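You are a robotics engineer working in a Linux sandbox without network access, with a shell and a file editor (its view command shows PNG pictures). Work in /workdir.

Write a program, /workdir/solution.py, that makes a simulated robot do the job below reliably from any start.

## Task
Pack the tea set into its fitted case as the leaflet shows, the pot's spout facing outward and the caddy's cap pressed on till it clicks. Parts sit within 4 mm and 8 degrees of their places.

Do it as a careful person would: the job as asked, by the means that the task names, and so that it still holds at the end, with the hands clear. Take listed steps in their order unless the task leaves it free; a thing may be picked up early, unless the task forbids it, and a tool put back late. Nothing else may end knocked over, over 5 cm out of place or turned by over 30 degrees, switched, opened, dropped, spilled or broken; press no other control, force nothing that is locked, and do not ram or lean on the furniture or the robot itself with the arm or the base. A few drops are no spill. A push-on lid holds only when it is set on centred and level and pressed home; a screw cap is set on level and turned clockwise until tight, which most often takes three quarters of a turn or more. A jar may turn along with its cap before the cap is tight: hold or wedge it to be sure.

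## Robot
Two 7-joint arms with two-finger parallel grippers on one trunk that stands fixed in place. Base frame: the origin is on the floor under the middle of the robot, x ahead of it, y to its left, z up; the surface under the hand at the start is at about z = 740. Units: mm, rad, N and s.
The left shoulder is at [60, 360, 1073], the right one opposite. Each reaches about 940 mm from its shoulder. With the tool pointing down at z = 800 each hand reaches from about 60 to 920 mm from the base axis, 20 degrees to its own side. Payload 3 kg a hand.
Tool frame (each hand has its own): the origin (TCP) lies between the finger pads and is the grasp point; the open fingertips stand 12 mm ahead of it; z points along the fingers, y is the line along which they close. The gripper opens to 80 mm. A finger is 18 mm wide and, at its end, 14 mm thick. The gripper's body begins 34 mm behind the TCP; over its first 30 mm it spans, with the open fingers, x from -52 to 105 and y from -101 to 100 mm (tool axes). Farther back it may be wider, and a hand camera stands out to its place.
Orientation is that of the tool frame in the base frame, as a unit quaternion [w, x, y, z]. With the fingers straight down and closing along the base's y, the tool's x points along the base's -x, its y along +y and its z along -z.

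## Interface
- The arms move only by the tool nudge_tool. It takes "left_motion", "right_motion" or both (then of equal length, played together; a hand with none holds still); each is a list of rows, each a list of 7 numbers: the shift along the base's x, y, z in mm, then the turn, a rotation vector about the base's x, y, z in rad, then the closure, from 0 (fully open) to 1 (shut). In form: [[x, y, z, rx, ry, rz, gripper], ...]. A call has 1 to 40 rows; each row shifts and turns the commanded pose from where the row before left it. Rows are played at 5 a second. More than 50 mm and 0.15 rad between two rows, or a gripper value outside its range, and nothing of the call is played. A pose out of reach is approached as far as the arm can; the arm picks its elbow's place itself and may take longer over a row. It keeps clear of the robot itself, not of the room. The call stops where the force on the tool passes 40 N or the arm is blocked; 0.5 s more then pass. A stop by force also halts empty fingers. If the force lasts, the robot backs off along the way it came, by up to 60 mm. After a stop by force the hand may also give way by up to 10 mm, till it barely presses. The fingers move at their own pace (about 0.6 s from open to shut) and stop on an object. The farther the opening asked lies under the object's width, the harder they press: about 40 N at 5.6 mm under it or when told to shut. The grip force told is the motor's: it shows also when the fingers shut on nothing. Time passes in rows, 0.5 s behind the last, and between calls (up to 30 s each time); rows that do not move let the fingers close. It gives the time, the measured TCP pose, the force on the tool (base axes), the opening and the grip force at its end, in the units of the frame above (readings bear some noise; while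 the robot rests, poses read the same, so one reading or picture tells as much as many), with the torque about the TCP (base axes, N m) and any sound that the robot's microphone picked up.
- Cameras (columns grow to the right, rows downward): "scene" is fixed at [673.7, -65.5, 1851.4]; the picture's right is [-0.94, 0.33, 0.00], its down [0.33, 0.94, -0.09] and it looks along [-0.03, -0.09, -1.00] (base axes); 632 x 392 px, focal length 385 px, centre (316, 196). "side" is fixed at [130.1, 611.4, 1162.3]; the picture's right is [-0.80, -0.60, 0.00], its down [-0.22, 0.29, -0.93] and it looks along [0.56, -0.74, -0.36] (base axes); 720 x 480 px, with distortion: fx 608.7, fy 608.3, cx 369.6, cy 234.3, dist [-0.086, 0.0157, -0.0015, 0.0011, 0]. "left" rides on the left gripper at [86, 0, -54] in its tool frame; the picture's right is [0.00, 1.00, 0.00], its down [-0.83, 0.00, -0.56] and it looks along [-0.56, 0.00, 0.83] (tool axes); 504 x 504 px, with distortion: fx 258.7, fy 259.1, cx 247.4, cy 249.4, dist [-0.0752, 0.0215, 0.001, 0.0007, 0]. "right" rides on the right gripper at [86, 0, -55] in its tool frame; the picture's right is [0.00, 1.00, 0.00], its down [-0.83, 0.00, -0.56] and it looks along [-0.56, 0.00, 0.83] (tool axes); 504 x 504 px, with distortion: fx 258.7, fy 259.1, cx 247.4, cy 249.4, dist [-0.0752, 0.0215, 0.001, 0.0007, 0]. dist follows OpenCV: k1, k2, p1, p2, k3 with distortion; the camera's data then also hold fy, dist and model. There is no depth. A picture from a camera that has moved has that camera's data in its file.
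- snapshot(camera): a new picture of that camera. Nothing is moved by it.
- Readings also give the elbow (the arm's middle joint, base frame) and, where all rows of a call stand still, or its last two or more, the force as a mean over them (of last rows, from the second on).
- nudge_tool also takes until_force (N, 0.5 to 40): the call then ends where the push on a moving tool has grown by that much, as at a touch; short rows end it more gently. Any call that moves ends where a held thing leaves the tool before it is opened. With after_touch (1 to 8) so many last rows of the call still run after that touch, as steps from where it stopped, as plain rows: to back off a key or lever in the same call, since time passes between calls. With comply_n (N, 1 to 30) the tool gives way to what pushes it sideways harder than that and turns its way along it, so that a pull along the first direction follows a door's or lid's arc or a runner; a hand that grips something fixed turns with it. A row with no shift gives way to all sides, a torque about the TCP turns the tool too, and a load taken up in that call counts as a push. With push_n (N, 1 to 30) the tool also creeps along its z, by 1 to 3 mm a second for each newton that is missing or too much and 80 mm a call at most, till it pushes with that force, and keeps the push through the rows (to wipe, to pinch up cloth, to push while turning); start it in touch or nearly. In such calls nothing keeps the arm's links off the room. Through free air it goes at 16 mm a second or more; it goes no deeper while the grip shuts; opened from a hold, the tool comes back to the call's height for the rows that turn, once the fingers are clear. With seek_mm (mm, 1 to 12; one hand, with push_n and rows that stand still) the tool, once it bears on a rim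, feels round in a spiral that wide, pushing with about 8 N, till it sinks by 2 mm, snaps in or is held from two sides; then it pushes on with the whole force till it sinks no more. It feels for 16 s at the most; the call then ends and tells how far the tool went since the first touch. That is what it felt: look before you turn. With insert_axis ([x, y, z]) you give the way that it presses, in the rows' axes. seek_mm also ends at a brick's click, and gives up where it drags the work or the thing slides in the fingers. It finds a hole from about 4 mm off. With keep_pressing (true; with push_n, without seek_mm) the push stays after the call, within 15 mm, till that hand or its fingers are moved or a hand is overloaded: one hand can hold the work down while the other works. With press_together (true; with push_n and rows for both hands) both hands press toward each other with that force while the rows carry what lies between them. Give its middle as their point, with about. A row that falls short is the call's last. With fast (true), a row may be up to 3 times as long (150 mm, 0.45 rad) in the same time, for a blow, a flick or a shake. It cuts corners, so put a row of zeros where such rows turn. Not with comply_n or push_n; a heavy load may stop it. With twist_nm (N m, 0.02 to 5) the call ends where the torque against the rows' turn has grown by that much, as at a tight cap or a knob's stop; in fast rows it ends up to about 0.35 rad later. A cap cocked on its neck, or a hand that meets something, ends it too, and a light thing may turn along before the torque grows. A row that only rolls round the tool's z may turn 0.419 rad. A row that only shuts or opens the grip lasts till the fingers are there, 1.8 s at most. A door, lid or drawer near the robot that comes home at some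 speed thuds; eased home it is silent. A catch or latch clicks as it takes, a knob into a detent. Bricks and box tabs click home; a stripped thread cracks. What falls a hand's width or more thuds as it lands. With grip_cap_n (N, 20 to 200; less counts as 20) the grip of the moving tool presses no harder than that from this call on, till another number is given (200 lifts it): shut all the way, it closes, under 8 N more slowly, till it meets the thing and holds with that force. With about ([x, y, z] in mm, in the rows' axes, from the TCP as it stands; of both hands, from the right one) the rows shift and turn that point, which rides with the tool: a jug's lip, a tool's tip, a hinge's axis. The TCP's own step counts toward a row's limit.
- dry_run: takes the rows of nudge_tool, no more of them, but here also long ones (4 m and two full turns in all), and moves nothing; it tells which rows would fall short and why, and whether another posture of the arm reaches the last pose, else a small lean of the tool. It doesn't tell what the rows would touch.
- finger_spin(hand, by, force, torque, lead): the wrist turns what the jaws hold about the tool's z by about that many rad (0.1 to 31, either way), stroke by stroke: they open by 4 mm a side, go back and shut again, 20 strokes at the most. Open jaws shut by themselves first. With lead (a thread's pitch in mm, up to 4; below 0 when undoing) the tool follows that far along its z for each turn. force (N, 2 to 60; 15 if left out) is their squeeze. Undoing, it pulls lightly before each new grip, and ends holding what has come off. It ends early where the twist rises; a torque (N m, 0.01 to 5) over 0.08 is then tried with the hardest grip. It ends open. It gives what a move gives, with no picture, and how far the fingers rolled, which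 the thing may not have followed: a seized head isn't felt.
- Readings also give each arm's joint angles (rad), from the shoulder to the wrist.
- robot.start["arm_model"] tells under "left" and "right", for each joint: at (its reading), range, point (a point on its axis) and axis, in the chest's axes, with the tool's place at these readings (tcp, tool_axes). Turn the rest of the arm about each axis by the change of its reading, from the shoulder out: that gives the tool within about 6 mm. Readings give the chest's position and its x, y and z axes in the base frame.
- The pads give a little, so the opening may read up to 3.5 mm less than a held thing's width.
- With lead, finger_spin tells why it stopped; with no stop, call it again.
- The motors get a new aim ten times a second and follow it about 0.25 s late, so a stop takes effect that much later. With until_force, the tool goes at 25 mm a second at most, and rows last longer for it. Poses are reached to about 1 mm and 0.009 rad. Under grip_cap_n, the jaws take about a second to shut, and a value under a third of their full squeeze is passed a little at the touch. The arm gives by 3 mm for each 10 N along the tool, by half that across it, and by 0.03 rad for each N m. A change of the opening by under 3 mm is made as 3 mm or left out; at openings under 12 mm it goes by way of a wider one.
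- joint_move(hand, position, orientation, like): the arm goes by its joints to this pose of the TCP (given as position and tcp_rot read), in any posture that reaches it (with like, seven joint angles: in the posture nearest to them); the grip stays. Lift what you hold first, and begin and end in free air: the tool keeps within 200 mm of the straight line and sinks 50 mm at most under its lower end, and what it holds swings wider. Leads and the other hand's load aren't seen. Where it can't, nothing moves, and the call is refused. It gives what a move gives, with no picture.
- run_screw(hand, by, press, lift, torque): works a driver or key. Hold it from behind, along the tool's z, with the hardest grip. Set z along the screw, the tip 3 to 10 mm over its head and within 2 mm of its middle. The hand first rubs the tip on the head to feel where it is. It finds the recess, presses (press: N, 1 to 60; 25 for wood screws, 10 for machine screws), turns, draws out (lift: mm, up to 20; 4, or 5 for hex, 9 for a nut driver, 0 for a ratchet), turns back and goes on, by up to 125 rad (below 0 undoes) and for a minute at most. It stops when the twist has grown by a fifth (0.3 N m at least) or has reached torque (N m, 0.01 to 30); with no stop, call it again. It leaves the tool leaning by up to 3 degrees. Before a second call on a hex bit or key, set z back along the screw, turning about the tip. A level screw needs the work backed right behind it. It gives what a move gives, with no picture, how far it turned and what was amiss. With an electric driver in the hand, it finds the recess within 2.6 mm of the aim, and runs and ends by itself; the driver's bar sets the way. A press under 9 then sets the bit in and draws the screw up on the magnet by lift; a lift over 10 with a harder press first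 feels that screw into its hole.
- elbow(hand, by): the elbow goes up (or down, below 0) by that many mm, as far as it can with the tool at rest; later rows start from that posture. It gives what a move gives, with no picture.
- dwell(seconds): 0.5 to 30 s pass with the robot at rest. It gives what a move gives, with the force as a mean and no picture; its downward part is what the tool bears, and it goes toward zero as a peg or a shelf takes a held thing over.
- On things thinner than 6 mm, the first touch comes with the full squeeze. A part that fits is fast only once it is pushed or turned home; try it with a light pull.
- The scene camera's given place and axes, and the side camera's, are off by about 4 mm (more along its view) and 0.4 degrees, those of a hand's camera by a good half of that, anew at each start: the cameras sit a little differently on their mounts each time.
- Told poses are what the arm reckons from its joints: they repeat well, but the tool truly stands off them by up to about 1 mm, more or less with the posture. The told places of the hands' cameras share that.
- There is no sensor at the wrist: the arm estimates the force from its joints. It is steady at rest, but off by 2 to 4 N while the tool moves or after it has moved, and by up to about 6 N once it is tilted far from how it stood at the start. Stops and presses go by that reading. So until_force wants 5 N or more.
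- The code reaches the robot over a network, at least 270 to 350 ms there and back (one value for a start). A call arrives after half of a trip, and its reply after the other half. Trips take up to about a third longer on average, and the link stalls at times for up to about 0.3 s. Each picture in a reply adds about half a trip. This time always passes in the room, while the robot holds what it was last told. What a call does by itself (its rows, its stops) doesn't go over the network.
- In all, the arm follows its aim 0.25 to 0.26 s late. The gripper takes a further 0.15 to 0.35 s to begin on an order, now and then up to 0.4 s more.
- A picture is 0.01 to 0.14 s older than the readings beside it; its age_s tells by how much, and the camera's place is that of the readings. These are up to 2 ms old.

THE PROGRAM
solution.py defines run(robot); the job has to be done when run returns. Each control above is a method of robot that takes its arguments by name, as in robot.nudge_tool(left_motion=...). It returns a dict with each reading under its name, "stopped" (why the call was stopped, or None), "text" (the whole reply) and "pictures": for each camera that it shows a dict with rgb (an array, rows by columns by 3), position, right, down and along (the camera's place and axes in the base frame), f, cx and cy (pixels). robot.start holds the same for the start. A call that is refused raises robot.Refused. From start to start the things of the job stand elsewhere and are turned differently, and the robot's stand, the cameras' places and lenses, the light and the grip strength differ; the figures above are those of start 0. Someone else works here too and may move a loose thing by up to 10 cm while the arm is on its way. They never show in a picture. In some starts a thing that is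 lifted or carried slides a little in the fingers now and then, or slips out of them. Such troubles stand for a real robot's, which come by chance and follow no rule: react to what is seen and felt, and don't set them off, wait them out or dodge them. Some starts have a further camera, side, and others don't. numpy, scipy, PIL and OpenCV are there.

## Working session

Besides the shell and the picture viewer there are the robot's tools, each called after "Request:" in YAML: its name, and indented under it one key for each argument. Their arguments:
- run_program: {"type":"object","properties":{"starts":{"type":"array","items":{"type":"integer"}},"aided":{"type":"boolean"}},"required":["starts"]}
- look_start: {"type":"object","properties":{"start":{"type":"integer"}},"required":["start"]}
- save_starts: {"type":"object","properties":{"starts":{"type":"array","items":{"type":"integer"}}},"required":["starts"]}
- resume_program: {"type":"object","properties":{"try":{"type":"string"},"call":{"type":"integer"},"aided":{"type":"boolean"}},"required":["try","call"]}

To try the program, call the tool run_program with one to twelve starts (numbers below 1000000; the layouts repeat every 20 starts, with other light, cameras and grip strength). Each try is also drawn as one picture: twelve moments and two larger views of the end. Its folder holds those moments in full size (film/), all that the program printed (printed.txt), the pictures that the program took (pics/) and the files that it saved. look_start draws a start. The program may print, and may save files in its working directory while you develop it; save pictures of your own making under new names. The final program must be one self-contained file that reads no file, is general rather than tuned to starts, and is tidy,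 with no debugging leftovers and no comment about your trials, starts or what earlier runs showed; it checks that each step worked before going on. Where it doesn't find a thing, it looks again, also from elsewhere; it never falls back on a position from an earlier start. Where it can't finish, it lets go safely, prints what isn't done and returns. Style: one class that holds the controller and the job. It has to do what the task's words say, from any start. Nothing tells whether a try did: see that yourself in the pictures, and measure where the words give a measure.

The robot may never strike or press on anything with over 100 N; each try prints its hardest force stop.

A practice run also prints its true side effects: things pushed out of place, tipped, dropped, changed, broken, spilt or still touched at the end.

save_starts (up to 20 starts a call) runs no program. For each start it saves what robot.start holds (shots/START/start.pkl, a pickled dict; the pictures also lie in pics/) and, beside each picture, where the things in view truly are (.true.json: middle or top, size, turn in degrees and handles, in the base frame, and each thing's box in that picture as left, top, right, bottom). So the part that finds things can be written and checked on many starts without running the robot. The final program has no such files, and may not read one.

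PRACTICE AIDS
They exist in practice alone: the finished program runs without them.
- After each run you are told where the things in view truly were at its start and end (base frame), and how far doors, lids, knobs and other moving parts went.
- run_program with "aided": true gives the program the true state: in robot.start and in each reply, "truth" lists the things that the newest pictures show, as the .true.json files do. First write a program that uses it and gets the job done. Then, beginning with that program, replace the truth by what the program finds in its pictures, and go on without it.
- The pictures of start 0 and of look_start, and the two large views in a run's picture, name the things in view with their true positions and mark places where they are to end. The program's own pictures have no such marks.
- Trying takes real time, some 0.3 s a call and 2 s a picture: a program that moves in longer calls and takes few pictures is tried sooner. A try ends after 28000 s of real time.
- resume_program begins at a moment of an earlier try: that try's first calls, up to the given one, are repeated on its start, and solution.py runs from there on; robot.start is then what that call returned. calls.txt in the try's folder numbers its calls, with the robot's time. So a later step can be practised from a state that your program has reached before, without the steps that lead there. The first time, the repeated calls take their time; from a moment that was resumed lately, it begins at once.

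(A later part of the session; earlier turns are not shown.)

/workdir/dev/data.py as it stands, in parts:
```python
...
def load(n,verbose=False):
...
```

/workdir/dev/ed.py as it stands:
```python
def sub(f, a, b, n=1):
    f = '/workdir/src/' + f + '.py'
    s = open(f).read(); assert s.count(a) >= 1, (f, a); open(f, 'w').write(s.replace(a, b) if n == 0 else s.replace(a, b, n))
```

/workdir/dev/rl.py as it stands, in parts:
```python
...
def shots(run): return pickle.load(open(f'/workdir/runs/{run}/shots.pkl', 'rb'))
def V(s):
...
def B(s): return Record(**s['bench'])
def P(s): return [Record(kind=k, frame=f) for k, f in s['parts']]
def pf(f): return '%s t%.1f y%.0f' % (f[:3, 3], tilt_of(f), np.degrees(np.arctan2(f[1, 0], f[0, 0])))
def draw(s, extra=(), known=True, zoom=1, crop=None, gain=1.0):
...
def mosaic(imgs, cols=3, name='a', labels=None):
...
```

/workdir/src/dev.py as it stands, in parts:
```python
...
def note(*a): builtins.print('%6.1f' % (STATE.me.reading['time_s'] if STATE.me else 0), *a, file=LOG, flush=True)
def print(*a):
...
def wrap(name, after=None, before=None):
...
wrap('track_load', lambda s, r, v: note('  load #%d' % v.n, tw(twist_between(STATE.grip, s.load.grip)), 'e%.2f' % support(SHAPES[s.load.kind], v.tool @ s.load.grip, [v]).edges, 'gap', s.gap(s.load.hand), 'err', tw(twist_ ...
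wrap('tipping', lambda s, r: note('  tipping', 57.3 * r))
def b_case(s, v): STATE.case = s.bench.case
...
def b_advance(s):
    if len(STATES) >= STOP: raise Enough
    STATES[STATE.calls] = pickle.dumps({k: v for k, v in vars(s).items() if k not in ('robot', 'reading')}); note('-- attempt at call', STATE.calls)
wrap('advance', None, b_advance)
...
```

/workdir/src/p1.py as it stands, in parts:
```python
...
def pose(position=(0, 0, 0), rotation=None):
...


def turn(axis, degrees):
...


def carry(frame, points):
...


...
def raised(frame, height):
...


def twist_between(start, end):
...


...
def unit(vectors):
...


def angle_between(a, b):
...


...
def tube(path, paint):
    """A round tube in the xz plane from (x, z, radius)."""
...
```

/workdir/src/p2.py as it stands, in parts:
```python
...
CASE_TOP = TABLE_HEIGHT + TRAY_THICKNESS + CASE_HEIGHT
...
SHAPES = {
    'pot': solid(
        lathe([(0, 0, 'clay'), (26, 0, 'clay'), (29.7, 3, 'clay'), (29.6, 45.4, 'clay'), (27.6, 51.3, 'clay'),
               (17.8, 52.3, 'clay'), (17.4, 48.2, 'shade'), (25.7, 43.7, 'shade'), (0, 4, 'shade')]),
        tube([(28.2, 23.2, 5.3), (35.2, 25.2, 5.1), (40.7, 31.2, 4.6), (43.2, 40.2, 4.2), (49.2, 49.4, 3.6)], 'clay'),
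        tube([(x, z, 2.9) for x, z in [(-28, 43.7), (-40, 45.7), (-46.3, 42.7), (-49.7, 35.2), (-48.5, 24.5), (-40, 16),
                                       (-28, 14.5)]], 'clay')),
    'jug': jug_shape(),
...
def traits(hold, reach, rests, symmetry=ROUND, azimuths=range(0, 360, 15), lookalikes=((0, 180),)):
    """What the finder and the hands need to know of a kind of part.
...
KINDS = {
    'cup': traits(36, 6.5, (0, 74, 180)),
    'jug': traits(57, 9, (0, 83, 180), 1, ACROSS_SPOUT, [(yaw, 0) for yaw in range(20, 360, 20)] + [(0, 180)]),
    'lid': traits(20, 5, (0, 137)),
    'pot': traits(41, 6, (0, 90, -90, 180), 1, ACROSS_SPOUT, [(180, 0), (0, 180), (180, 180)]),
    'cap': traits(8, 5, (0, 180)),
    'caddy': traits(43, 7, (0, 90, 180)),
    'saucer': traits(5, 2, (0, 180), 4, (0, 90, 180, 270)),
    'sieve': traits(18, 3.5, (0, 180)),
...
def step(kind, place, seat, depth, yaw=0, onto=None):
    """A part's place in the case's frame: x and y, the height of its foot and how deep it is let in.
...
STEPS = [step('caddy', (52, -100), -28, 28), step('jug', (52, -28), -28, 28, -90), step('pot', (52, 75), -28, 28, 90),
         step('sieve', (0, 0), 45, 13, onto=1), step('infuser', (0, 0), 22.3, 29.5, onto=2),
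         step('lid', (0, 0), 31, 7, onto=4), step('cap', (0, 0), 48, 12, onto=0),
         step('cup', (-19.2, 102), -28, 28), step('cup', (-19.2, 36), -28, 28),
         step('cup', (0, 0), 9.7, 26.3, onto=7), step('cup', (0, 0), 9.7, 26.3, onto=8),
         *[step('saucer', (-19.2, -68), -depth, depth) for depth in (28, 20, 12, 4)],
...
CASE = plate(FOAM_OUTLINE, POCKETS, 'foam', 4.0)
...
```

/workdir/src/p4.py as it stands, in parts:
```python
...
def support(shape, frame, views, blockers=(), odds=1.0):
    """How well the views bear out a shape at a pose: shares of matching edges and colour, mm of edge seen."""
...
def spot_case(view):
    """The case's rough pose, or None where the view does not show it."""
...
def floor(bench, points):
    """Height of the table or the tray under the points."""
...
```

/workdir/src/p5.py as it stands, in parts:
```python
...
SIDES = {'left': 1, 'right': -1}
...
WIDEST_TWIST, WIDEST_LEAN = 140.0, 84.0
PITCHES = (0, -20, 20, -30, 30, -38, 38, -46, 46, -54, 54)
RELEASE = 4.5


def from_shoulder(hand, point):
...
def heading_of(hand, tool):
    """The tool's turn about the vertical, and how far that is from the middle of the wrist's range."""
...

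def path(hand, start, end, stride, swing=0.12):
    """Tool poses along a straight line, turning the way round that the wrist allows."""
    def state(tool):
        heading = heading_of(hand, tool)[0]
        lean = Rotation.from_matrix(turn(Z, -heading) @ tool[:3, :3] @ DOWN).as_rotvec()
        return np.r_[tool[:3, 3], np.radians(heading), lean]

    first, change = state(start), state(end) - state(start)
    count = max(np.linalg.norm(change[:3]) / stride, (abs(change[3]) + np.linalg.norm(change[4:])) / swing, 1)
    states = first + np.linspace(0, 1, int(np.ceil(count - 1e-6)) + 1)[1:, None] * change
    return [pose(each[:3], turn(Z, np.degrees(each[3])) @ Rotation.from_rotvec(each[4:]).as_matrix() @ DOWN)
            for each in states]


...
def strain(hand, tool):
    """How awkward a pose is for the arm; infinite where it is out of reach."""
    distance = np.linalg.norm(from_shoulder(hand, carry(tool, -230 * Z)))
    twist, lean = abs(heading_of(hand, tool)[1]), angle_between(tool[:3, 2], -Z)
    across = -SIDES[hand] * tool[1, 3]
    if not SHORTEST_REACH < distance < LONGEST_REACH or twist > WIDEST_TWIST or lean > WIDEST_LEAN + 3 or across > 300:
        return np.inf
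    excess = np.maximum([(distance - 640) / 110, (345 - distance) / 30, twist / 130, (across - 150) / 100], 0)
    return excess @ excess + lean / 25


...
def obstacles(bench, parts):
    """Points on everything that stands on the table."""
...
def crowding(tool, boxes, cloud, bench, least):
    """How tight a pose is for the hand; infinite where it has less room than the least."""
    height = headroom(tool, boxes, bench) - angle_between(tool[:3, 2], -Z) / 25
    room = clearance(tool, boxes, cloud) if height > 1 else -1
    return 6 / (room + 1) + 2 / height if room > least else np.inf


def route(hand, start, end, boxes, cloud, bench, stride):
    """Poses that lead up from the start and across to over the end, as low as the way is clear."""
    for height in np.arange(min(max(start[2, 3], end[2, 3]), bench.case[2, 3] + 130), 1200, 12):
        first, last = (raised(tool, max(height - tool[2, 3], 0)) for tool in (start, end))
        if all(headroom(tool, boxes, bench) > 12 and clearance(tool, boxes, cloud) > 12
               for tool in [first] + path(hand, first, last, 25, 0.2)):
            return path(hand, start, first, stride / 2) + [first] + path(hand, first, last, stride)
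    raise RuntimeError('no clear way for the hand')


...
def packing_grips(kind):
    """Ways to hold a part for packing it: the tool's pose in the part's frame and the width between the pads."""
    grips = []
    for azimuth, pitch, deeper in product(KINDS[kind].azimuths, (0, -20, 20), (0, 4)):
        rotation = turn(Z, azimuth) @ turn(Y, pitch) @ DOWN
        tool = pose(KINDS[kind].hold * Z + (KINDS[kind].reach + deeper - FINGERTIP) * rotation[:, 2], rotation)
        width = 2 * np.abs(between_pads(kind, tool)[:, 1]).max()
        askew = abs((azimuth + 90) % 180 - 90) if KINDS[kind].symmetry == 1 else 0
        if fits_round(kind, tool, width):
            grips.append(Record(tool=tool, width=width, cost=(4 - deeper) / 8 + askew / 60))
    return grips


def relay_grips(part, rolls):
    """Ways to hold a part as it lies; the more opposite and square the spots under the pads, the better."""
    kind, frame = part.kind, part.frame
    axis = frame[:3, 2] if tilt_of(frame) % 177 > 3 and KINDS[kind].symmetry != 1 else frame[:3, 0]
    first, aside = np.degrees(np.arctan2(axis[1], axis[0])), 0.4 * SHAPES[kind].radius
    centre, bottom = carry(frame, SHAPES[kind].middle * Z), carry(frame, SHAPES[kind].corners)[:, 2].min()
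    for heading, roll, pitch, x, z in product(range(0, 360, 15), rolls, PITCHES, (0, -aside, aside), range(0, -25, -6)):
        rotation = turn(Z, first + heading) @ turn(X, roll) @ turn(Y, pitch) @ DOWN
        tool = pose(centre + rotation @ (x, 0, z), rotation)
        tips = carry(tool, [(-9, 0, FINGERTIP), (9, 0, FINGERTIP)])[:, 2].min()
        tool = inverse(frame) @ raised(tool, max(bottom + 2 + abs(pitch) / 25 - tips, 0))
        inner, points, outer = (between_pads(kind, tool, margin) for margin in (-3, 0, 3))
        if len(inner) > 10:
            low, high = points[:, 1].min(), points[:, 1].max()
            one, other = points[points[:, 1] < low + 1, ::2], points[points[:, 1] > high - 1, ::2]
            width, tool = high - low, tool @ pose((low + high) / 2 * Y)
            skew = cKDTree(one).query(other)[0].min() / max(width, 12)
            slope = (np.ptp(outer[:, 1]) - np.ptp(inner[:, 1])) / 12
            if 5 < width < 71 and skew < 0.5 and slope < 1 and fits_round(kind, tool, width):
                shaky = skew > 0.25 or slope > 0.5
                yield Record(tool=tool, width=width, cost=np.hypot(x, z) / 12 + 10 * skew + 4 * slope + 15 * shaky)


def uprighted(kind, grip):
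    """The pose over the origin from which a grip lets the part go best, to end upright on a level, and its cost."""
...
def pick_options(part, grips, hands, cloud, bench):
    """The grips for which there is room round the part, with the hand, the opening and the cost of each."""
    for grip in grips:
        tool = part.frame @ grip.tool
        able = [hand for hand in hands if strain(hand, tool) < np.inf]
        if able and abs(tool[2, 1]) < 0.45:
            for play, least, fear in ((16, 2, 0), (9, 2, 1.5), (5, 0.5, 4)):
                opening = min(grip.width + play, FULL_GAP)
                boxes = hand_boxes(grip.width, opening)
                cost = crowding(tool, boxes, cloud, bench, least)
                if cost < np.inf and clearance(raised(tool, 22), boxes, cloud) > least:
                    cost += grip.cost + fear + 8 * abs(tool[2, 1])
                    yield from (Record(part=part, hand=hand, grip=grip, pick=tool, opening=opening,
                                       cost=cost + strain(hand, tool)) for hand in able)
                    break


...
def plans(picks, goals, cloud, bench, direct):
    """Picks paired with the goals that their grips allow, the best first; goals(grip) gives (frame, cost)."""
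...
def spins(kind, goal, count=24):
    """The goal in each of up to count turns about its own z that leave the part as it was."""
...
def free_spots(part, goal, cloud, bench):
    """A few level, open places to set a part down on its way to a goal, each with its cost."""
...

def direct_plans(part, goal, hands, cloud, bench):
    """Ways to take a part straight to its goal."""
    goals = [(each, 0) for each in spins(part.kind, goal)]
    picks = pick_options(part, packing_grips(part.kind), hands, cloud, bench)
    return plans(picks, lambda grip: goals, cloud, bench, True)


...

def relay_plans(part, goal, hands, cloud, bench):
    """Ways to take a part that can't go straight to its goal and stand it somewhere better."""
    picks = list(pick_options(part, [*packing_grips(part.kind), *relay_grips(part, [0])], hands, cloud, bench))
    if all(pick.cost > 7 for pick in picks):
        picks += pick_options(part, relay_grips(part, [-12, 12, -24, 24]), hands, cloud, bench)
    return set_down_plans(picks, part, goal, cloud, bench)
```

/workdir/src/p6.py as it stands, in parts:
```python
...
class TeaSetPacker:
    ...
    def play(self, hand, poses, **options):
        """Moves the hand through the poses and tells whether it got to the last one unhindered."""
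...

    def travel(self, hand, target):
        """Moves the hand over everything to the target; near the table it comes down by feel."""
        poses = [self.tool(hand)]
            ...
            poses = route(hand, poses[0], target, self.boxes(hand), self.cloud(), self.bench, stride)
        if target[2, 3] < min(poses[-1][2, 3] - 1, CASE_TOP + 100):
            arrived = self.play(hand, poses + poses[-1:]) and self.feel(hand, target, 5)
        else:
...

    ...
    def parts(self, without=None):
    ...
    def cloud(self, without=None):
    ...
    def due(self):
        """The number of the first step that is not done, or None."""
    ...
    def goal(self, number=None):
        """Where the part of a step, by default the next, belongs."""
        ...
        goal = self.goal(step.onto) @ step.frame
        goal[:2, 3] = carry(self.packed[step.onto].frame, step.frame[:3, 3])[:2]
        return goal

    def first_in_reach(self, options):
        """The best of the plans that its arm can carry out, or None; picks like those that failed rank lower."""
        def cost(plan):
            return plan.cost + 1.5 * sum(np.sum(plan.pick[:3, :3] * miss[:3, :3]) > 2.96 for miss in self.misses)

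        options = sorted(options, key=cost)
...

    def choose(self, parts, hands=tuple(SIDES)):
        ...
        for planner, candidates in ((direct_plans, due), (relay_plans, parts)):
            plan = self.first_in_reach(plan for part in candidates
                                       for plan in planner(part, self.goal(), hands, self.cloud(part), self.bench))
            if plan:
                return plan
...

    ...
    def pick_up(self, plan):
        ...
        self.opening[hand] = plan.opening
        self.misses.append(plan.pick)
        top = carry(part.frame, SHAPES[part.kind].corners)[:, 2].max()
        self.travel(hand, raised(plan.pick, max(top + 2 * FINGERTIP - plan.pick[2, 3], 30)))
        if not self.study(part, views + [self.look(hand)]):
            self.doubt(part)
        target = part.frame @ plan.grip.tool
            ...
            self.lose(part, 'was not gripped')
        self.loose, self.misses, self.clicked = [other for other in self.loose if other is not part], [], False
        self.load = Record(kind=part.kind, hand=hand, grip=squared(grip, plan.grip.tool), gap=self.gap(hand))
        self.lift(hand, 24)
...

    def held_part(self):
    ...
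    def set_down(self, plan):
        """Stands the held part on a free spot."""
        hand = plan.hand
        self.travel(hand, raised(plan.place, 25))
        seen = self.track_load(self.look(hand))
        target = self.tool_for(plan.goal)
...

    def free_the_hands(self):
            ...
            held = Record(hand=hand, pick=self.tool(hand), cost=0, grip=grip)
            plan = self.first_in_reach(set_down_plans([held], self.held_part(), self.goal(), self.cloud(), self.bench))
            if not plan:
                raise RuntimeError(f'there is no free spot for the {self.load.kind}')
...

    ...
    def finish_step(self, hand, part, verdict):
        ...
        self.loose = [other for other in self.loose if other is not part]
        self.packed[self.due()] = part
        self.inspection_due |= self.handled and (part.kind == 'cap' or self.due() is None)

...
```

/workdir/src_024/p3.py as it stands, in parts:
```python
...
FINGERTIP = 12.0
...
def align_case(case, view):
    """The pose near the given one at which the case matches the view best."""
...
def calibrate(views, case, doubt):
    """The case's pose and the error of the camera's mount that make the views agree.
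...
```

```bash
cd /workdir && cat > /tmp/e9.py <<'EOF'
exec(open('/workdir/dev/ed.py').read())
# deeper saucer grip, shallow fallback, floor leniency
sub('p2', "traits(5, 2, (0, 180), 4,", "traits(5, 3.5, (0, 180), 4,")
sub('p5', "for azimuth, pitch, deeper in product(KINDS[kind].azimuths, (0, -20, 20), (0, 4)):", "for azimuth, pitch, (deeper, risk) in product(KINDS[kind].azimuths, (0, -20, 20), ((4, 0), (0, 0.5), (-2, 3))):")
sub('p5', "cost=(4 - deeper) / 8 + askew / 60", "cost=risk + askew / 60")
sub('p5', """    for grip in grips:
        tool = part.frame @ grip.tool
        able =""", """    corners = carry(part.frame, SHAPES[part.kind].corners)
    sunk = np.clip(np.max(floor(bench, corners) - corners[:, 2]), 0, 2.5)
    for grip in grips:
        tool = raised(part.frame @ grip.tool, sunk)
        able =""")
sub('p5', "pick=tool, opening=opening,\n", "pick=raised(tool, -sunk), opening=opening,\n")
sub('p5', "PITCHES = (0, -20, 20, -30, 30,", "PITCHES = (0, -18, 18, -27, 27,")
sub('p5', "range(0, -25, -6)):", "range(0, -25, -4)):")
# steep poses
sub('p5', "RELEASE = 4.5\n", "STEEP = 35.0\nARM_RADIUS = 115.0\nRELEASE = 4.5\n")
sub('p5', '''def path(hand''', '''def lean_of(tool):
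    return angle_between(tool[:3, 2], -Z)


def path(hand''')
sub('p5', "abs(heading_of(hand, tool)[1]), angle_between(tool[:3, 2], -Z)", "abs(heading_of(hand, tool)[1]), lean_of(tool)")
sub('p5', "- angle_between(tool[:3, 2], -Z) / 25", "- lean_of(tool) / 25")
sub('p5', "    across = -SIDES[hand] * tool[1, 3]\n", "    across, outward = -SIDES[hand] * tool[1, 3], tool[:2, 2] @ unit(from_shoulder(hand, tool[:3, 3]))\n")
sub('p5', "(across - 150) / 100], 0)", "(across - 150) / 100,\n                         (outward - 0.55) / 0.25], 0)")
sub('p5', """    for height in np.arange(min(max(start[2, 3], end[2, 3]), bench.case[2, 3] + 130), 1200, 12):
""", """    steep = max(lean_of(start), lean_of(end)) > STEEP
    for height in np.arange(CASE_TOP + 170 if steep else min(max(start[2, 3], end[2, 3]), CASE_TOP + 130), 1200, 12):
""")
sub('p6', """        if target[2, 3] < min(poses[-1][2, 3] - 1, CASE_TOP + 100):
""", """        if lean_of(target) > STEEP:
            self.play(hand, poses + poses[-1:])
            self.make_room_for_arm(hand, self.tool(hand)[2, 3] - target[2, 3] + 30)
            poses = path(hand, self.tool(hand), poses[-1], 30)
        if target[2, 3] < min(poses[-1][2, 3] - 1, CASE_TOP + 100):
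""")
sub('p6', '''    def travel(self''', '''    def arm_room(self, hand, sink):
        """How far the middle of the forearm would be from everything, were the hand to sink by so much."""
        model = self.robot.start['arm_model'][hand]
        roll = turn(Z, np.degrees(model['at'][6] - self.reading[f'{hand}_joint angles'][6]))
        wrist = carry(self.tool(hand), roll @ model['tool_axes'] @ np.subtract(model['point'][5], model['tcp']))
        forearm = np.linspace(wrist, self.reading[f'{hand}_elbow'], 12) - sink * Z
        return min(cKDTree(self.cloud()).query(forearm)[0].min(), np.min(forearm[:, 2] - floor(self.bench, forearm)))

    def make_room_for_arm(self, hand, sink):
        """Raises the elbow if a leaning hand could not otherwise sink by so much."""
        if self.arm_room(hand, sink) < ARM_RADIUS:
            self.reading = self.robot.elbow(hand=hand, by=250)
        if self.arm_room(hand, sink) < ARM_RADIUS:
            self.misses += [self.tool(hand)] * 3
            raise RuntimeError(f'the {hand} arm has no room to come down')

    def travel(self''')
# misses and look-ahead
sub('p6', '''picks like those that failed rank lower."""
        def cost(plan):
            return plan.cost + 1.5 * sum(np.sum(plan.pick[:3, :3] * miss[:3, :3]) > 2.96 for miss in self.misses)
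''', '''poses like those tried in vain rank lower."""
        def cost(plan):
            return plan.cost + 1.5 * sum(np.sum(tool[:3, :3] * miss[:3, :3]) > 2.96
                                         for tool, miss in product((plan.pick, plan.place), self.misses))
''')
sub('p6', """        self.loose, self.misses, self.clicked = [other for other in self.loose if other is not part], [], False
""", """        self.misses.pop()
        self.loose, self.clicked = [other for other in self.loose if other is not part], False
""")
sub('p6', """        self.misses.append(plan.pick)
        top = carry(part.frame, SHAPES[part.kind].corners)[:, 2].max()
        self.travel(hand, raised(plan.pick, max(top + 2 * FINGERTIP - plan.pick[2, 3], 30)))
""", """        top = carry(part.frame, SHAPES[part.kind].corners)[:, 2].max()
        self.misses.append(plan.pick)
        self.travel(hand, raised(plan.pick, max(top + 2 * FINGERTIP - plan.pick[2, 3], 30)))
""")
sub('p6', """        hand = plan.hand
        self.travel(hand, raised(plan.place, 25))""", """        hand = plan.hand
        self.misses.append(plan.place)
        self.travel(hand, raised(plan.place, 25))""")
sub('p6', "        self.packed[self.due()] = part\n", "        self.packed[self.due()], self.misses = part, []\n")
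sub('p6', """        goal[:2, 3] = carry(self.packed[step.onto].frame, step.frame[:3, 3])[:2]
        return goal
""", """        if step.onto in self.packed:
            goal[:2, 3] = carry(self.packed[step.onto].frame, step.frame[:3, 3])[:2]
        return goal

    def goal_for(self, kind):
        \"\"\"Where the next part of a kind belongs.\"\"\"
        return self.goal(next(n for n, step in enumerate(STEPS) if step.kind == kind and n not in self.packed))
""")
sub('p6', """            plan = self.first_in_reach(plan for part in candidates
                                       for plan in planner(part, self.goal(), hands, self.cloud(part), self.bench))
""", """            plan = self.first_in_reach(plan for part in candidates for plan in
                                       planner(part, self.goal_for(part.kind), hands, self.cloud(part), self.bench))
""")
sub('p6', """            plan = self.first_in_reach(set_down_plans([held], self.held_part(), self.goal(), self.cloud(), self.bench))
""", """            goal = self.goal_for(self.load.kind)
            plan = self.first_in_reach(set_down_plans([held], self.held_part(), goal, self.cloud(), self.bench))
""")
s = open('/workdir/src/p5.py').read()
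a, b = s.index("def direct_plans"), s.index("def relay_plans")
s = s[:a] + '''def packing_plans(picks, kind, goal, cloud, bench):
    goals = [(each, 0) for each in spins(kind, goal)]
    return plans(picks, lambda grip: goals, cloud, bench, True)


def direct_plans(part, goal, hands, cloud, bench):
    """Ways to take a part straight to its goal."""
    picks = pick_options(part, packing_grips(part.kind), hands, cloud, bench)
    return packing_plans(picks, part.kind, goal, cloud, bench)


def set_down_plans(picks, part, goal, cloud, bench):
    """Ways to stand a part on a free spot, as upright as can be and turned so that it can go on to its goal."""
    spots, onward = free_spots(part, goal, cloud, bench), []
    for pick in picks:
        pick.grip.stance, cost = uprighted(part.kind, pick.grip)
        pick.cost += cost
    if KINDS[part.kind].symmetry == 1:
        onward = packing_plans([Record(hand=hand, grip=grip, pick=goal @ grip.tool, cost=grip.cost) for hand, grip in
                                product(SIDES, packing_grips(part.kind))], part.kind, goal, cloud, bench)[:20]

    def goals(grip):
        for (spot, cost), yaw in product(spots, range(0, 360, 45)):
            frame = pose(spot, turn(Z, yaw)) @ grip.stance
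            yield frame, cost + min([12] + [plan.cost + strain(plan.hand, frame @ plan.grip.tool) for plan in onward])

    return plans(sorted(picks, key=lambda pick: pick.cost)[:24], goals, cloud, bench, False)


''' + s[b:]
open('/workdir/src/p5.py', 'w').write(s)
sub('p2', """        tube([(x, z, 2.9) for x, z in [(-28, 43.7), (-40, 45.7), (-46.3, 42.7), (-49.7, 35.2), (-48.5, 24.5), (-40, 16),
                                       (-28, 14.5)]], 'clay')),""", """        tube([(x, z, 2.9) for x, z in [(-28, 43.7), (-40, 45.7), (-46.3, 42.7), (-49.7, 35.2), (-48.5, 24.5),
                                       (-40, 16), (-28, 14.5)]], 'clay')),""")
sub('dev', "wrap('tipping'", "wrap('arm_room', lambda s, r, h, k: note('  armroom %.0f sink %.0f' % (r, k), np.degrees(s.reading[h + '_joint angles'])))\nwrap('tipping'")
sub('dev', "note('-- attempt at call', STATE.calls)", "note('-- attempt at call', STATE.calls, *[np.rint(np.degrees(s.reading[h + '_joint angles'])).astype(int) for h in SIDES])")
EOF
python3 /tmp/e9.py; awk 'length > 120 {print FILENAME": "FNR}' src/p?.py; cat > /tmp/t5.py <<'EOF'
exec(open('/workdir/dev/rl.py').read())
import time
for run, kind, n, k in (('025_start15', 'tongs', 15, -1), ('025_start19', 'brush', 16, -1), ('025_start19', 'brush', 16, 3), ('025_start4', 'saucer', 14, 4), ('025_start4', 'saucer', 14, 12)):
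    S = shots(run); s = [x for x in S if not x['load'] and x['packed'] == n][k]; parts = P(s); b = B(s)
    part = [p for p in parts[n:] if p.kind == kind][0]; cloud = obstacles(b, [p for p in parts if p is not part]); goal = b.case @ STEPS[n].frame
    t = time.time(); print(run, pf(part.frame), 'direct', len(direct_plans(part, goal, SIDES, cloud, b)))
    for p in relay_plans(part, goal, SIDES, cloud, b)[:1]:
        print('  ', p.hand, 'c%.1f gc%.1f w%.0f o%.0f roll %.0f lean %.0f %.0f' % (p.cost, p.grip.cost, p.grip.width, p.opening, np.degrees(np.arcsin(p.pick[2, 1])), lean_of(p.pick), lean_of(p.place)), pf(p.goal), p.grip.tool[:3, 3], 'head %.0f' % heading_of(p.hand, p.place)[0], 'then direct', len(direct_plans(Record(kind=kind, frame=p.goal), goal, SIDES, cloud, b)), '%.0fs' % (time.time() - t))
EOF
python3 /tmp/t5.py
```

```text
src/p2.py: 47
025_start15 [ 462.5 -175.   741.1] t0.0 y45 direct 0
   right c8.9 gc0.0 w14 o30 roll 0 lean 0 0 [ 462.3 -138.8  741.2] t0.0 y0 [ 0.  0. 17.] head 0 then direct 7 5s
025_start19 [ 594.8 -587.   738.5] t0.0 y-0 direct 0
   right c8.8 gc0.0 w14 o30 roll 0 lean 0 0 [ 593.9 -587.3  739.9] t0.0 y-45 [ 0.  0. 17.] head -45 then direct 4 5s
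025_start19 [ 604.9 -530.9  738.6] t0.0 y-1 direct 0
   right c11.3 gc2.1 w14 o30 roll 0 lean 0 0 [ 593.9 -587.3  739.9] t0.0 y-45 [-0.   0.  23.5] head -45 then direct 4 3sTraceback (most recent call last):
  File "/tmp/t5.py", line 5, in <module>
    part = [p for p in parts[n:] if p.kind == kind][0]; cloud = obstacles(b, [p for p in parts if p is not part]); goal = b.case @ STEPS[n].frame
           ~~~~~~~~~~~~~~~~~~~~~~~~~~~~~~~~~~~~~~~~^^^
IndexError: list index out of range
```

```bash
cd /workdir && cat > /tmp/t6.py <<'EOF'
exec(open('/workdir/dev/rl.py').read())
S = shots('025_start19')
print([(i, s['call'], s['t']) for i, s in enumerate(S[:12])])
v = V(S[0]); case = spot_case(v); print('spot', pf(case))
for name, idx in (('first', range(1, 5)), ('second', range(6, 10))):
    views = [V(S[i]) for i in idx]; c = spot_case(V(S[idx[0] - 1])); print(name, pf(c))
    for w in views:
        a = align_case(c, w); print('    ', pf(a), 'e%.2f' % support(CASE, a, [w]).edges)
    c2, err = calibrate(views, c, (100, 100, 1)); print(pf(c2), twist_between(pose(), err) * [1, 1, 1, 57, 57, 57], [round(support(CASE, c2, [w]).edges, 2) for w in views])
mosaic([draw(S[i], extra=[(CASE, case)], known=False) for i in (0, 1, 2)], 3)
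EOF
python3 /tmp/t6.py
```

```text
[(0, 4, 7.5), (1, 16, 26.0), (2, 16, 26.0), (3, 16, 26.0), (4, 16, 26.0), (5, 19, 31.7), (6, 31, 50.1), (7, 31, 50.1), (8, 31, 50.1), (9, 31, 50.1), (10, 31, 50.1), (11, 31, 50.1)]
spot [ 609.  -104.8  789.9] t0.0 y-0
first [ 609.  -104.8  789.9] t0.0 y-0
     [ 616.4 -102.6  781.6] t0.1 y-1 e0.42
     [ 616.7 -100.7  787.2] t1.1 y1 e0.40
     [614.7 -99.1 784. ] t1.3 y-0 e0.35
     [ 605.6 -105.2  791.3] t1.3 y-1 e0.39
[611.  -99.1 788.3] t0.0 y1 [ 5.  -2.1 -3.2  0.1 -0.1 -1.1] [np.float64(0.4), np.float64(0.42), np.float64(0.36), np.float64(0.33)]
second [614.7 -98.7 786.6] t0.0 y-2
     [ 623.3 -102.1  781.6] t0.3 y-0 e0.88
     [ 625.5 -102.6  782.1] t0.2 y-0 e0.86
     [ 620.9 -101.8  785.3] t1.9 y-3 e0.40
     [ 623.1 -102.5  781.7] t0.3 y-0 e0.88
[ 623.1 -101.2  786.4] t0.0 y-0 [-0.1  0.9 -4.7 -0.1  0.3  0. ] [np.float64(0.84), np.float64(0.82), np.float64(0.46), np.float64(0.83)]
```

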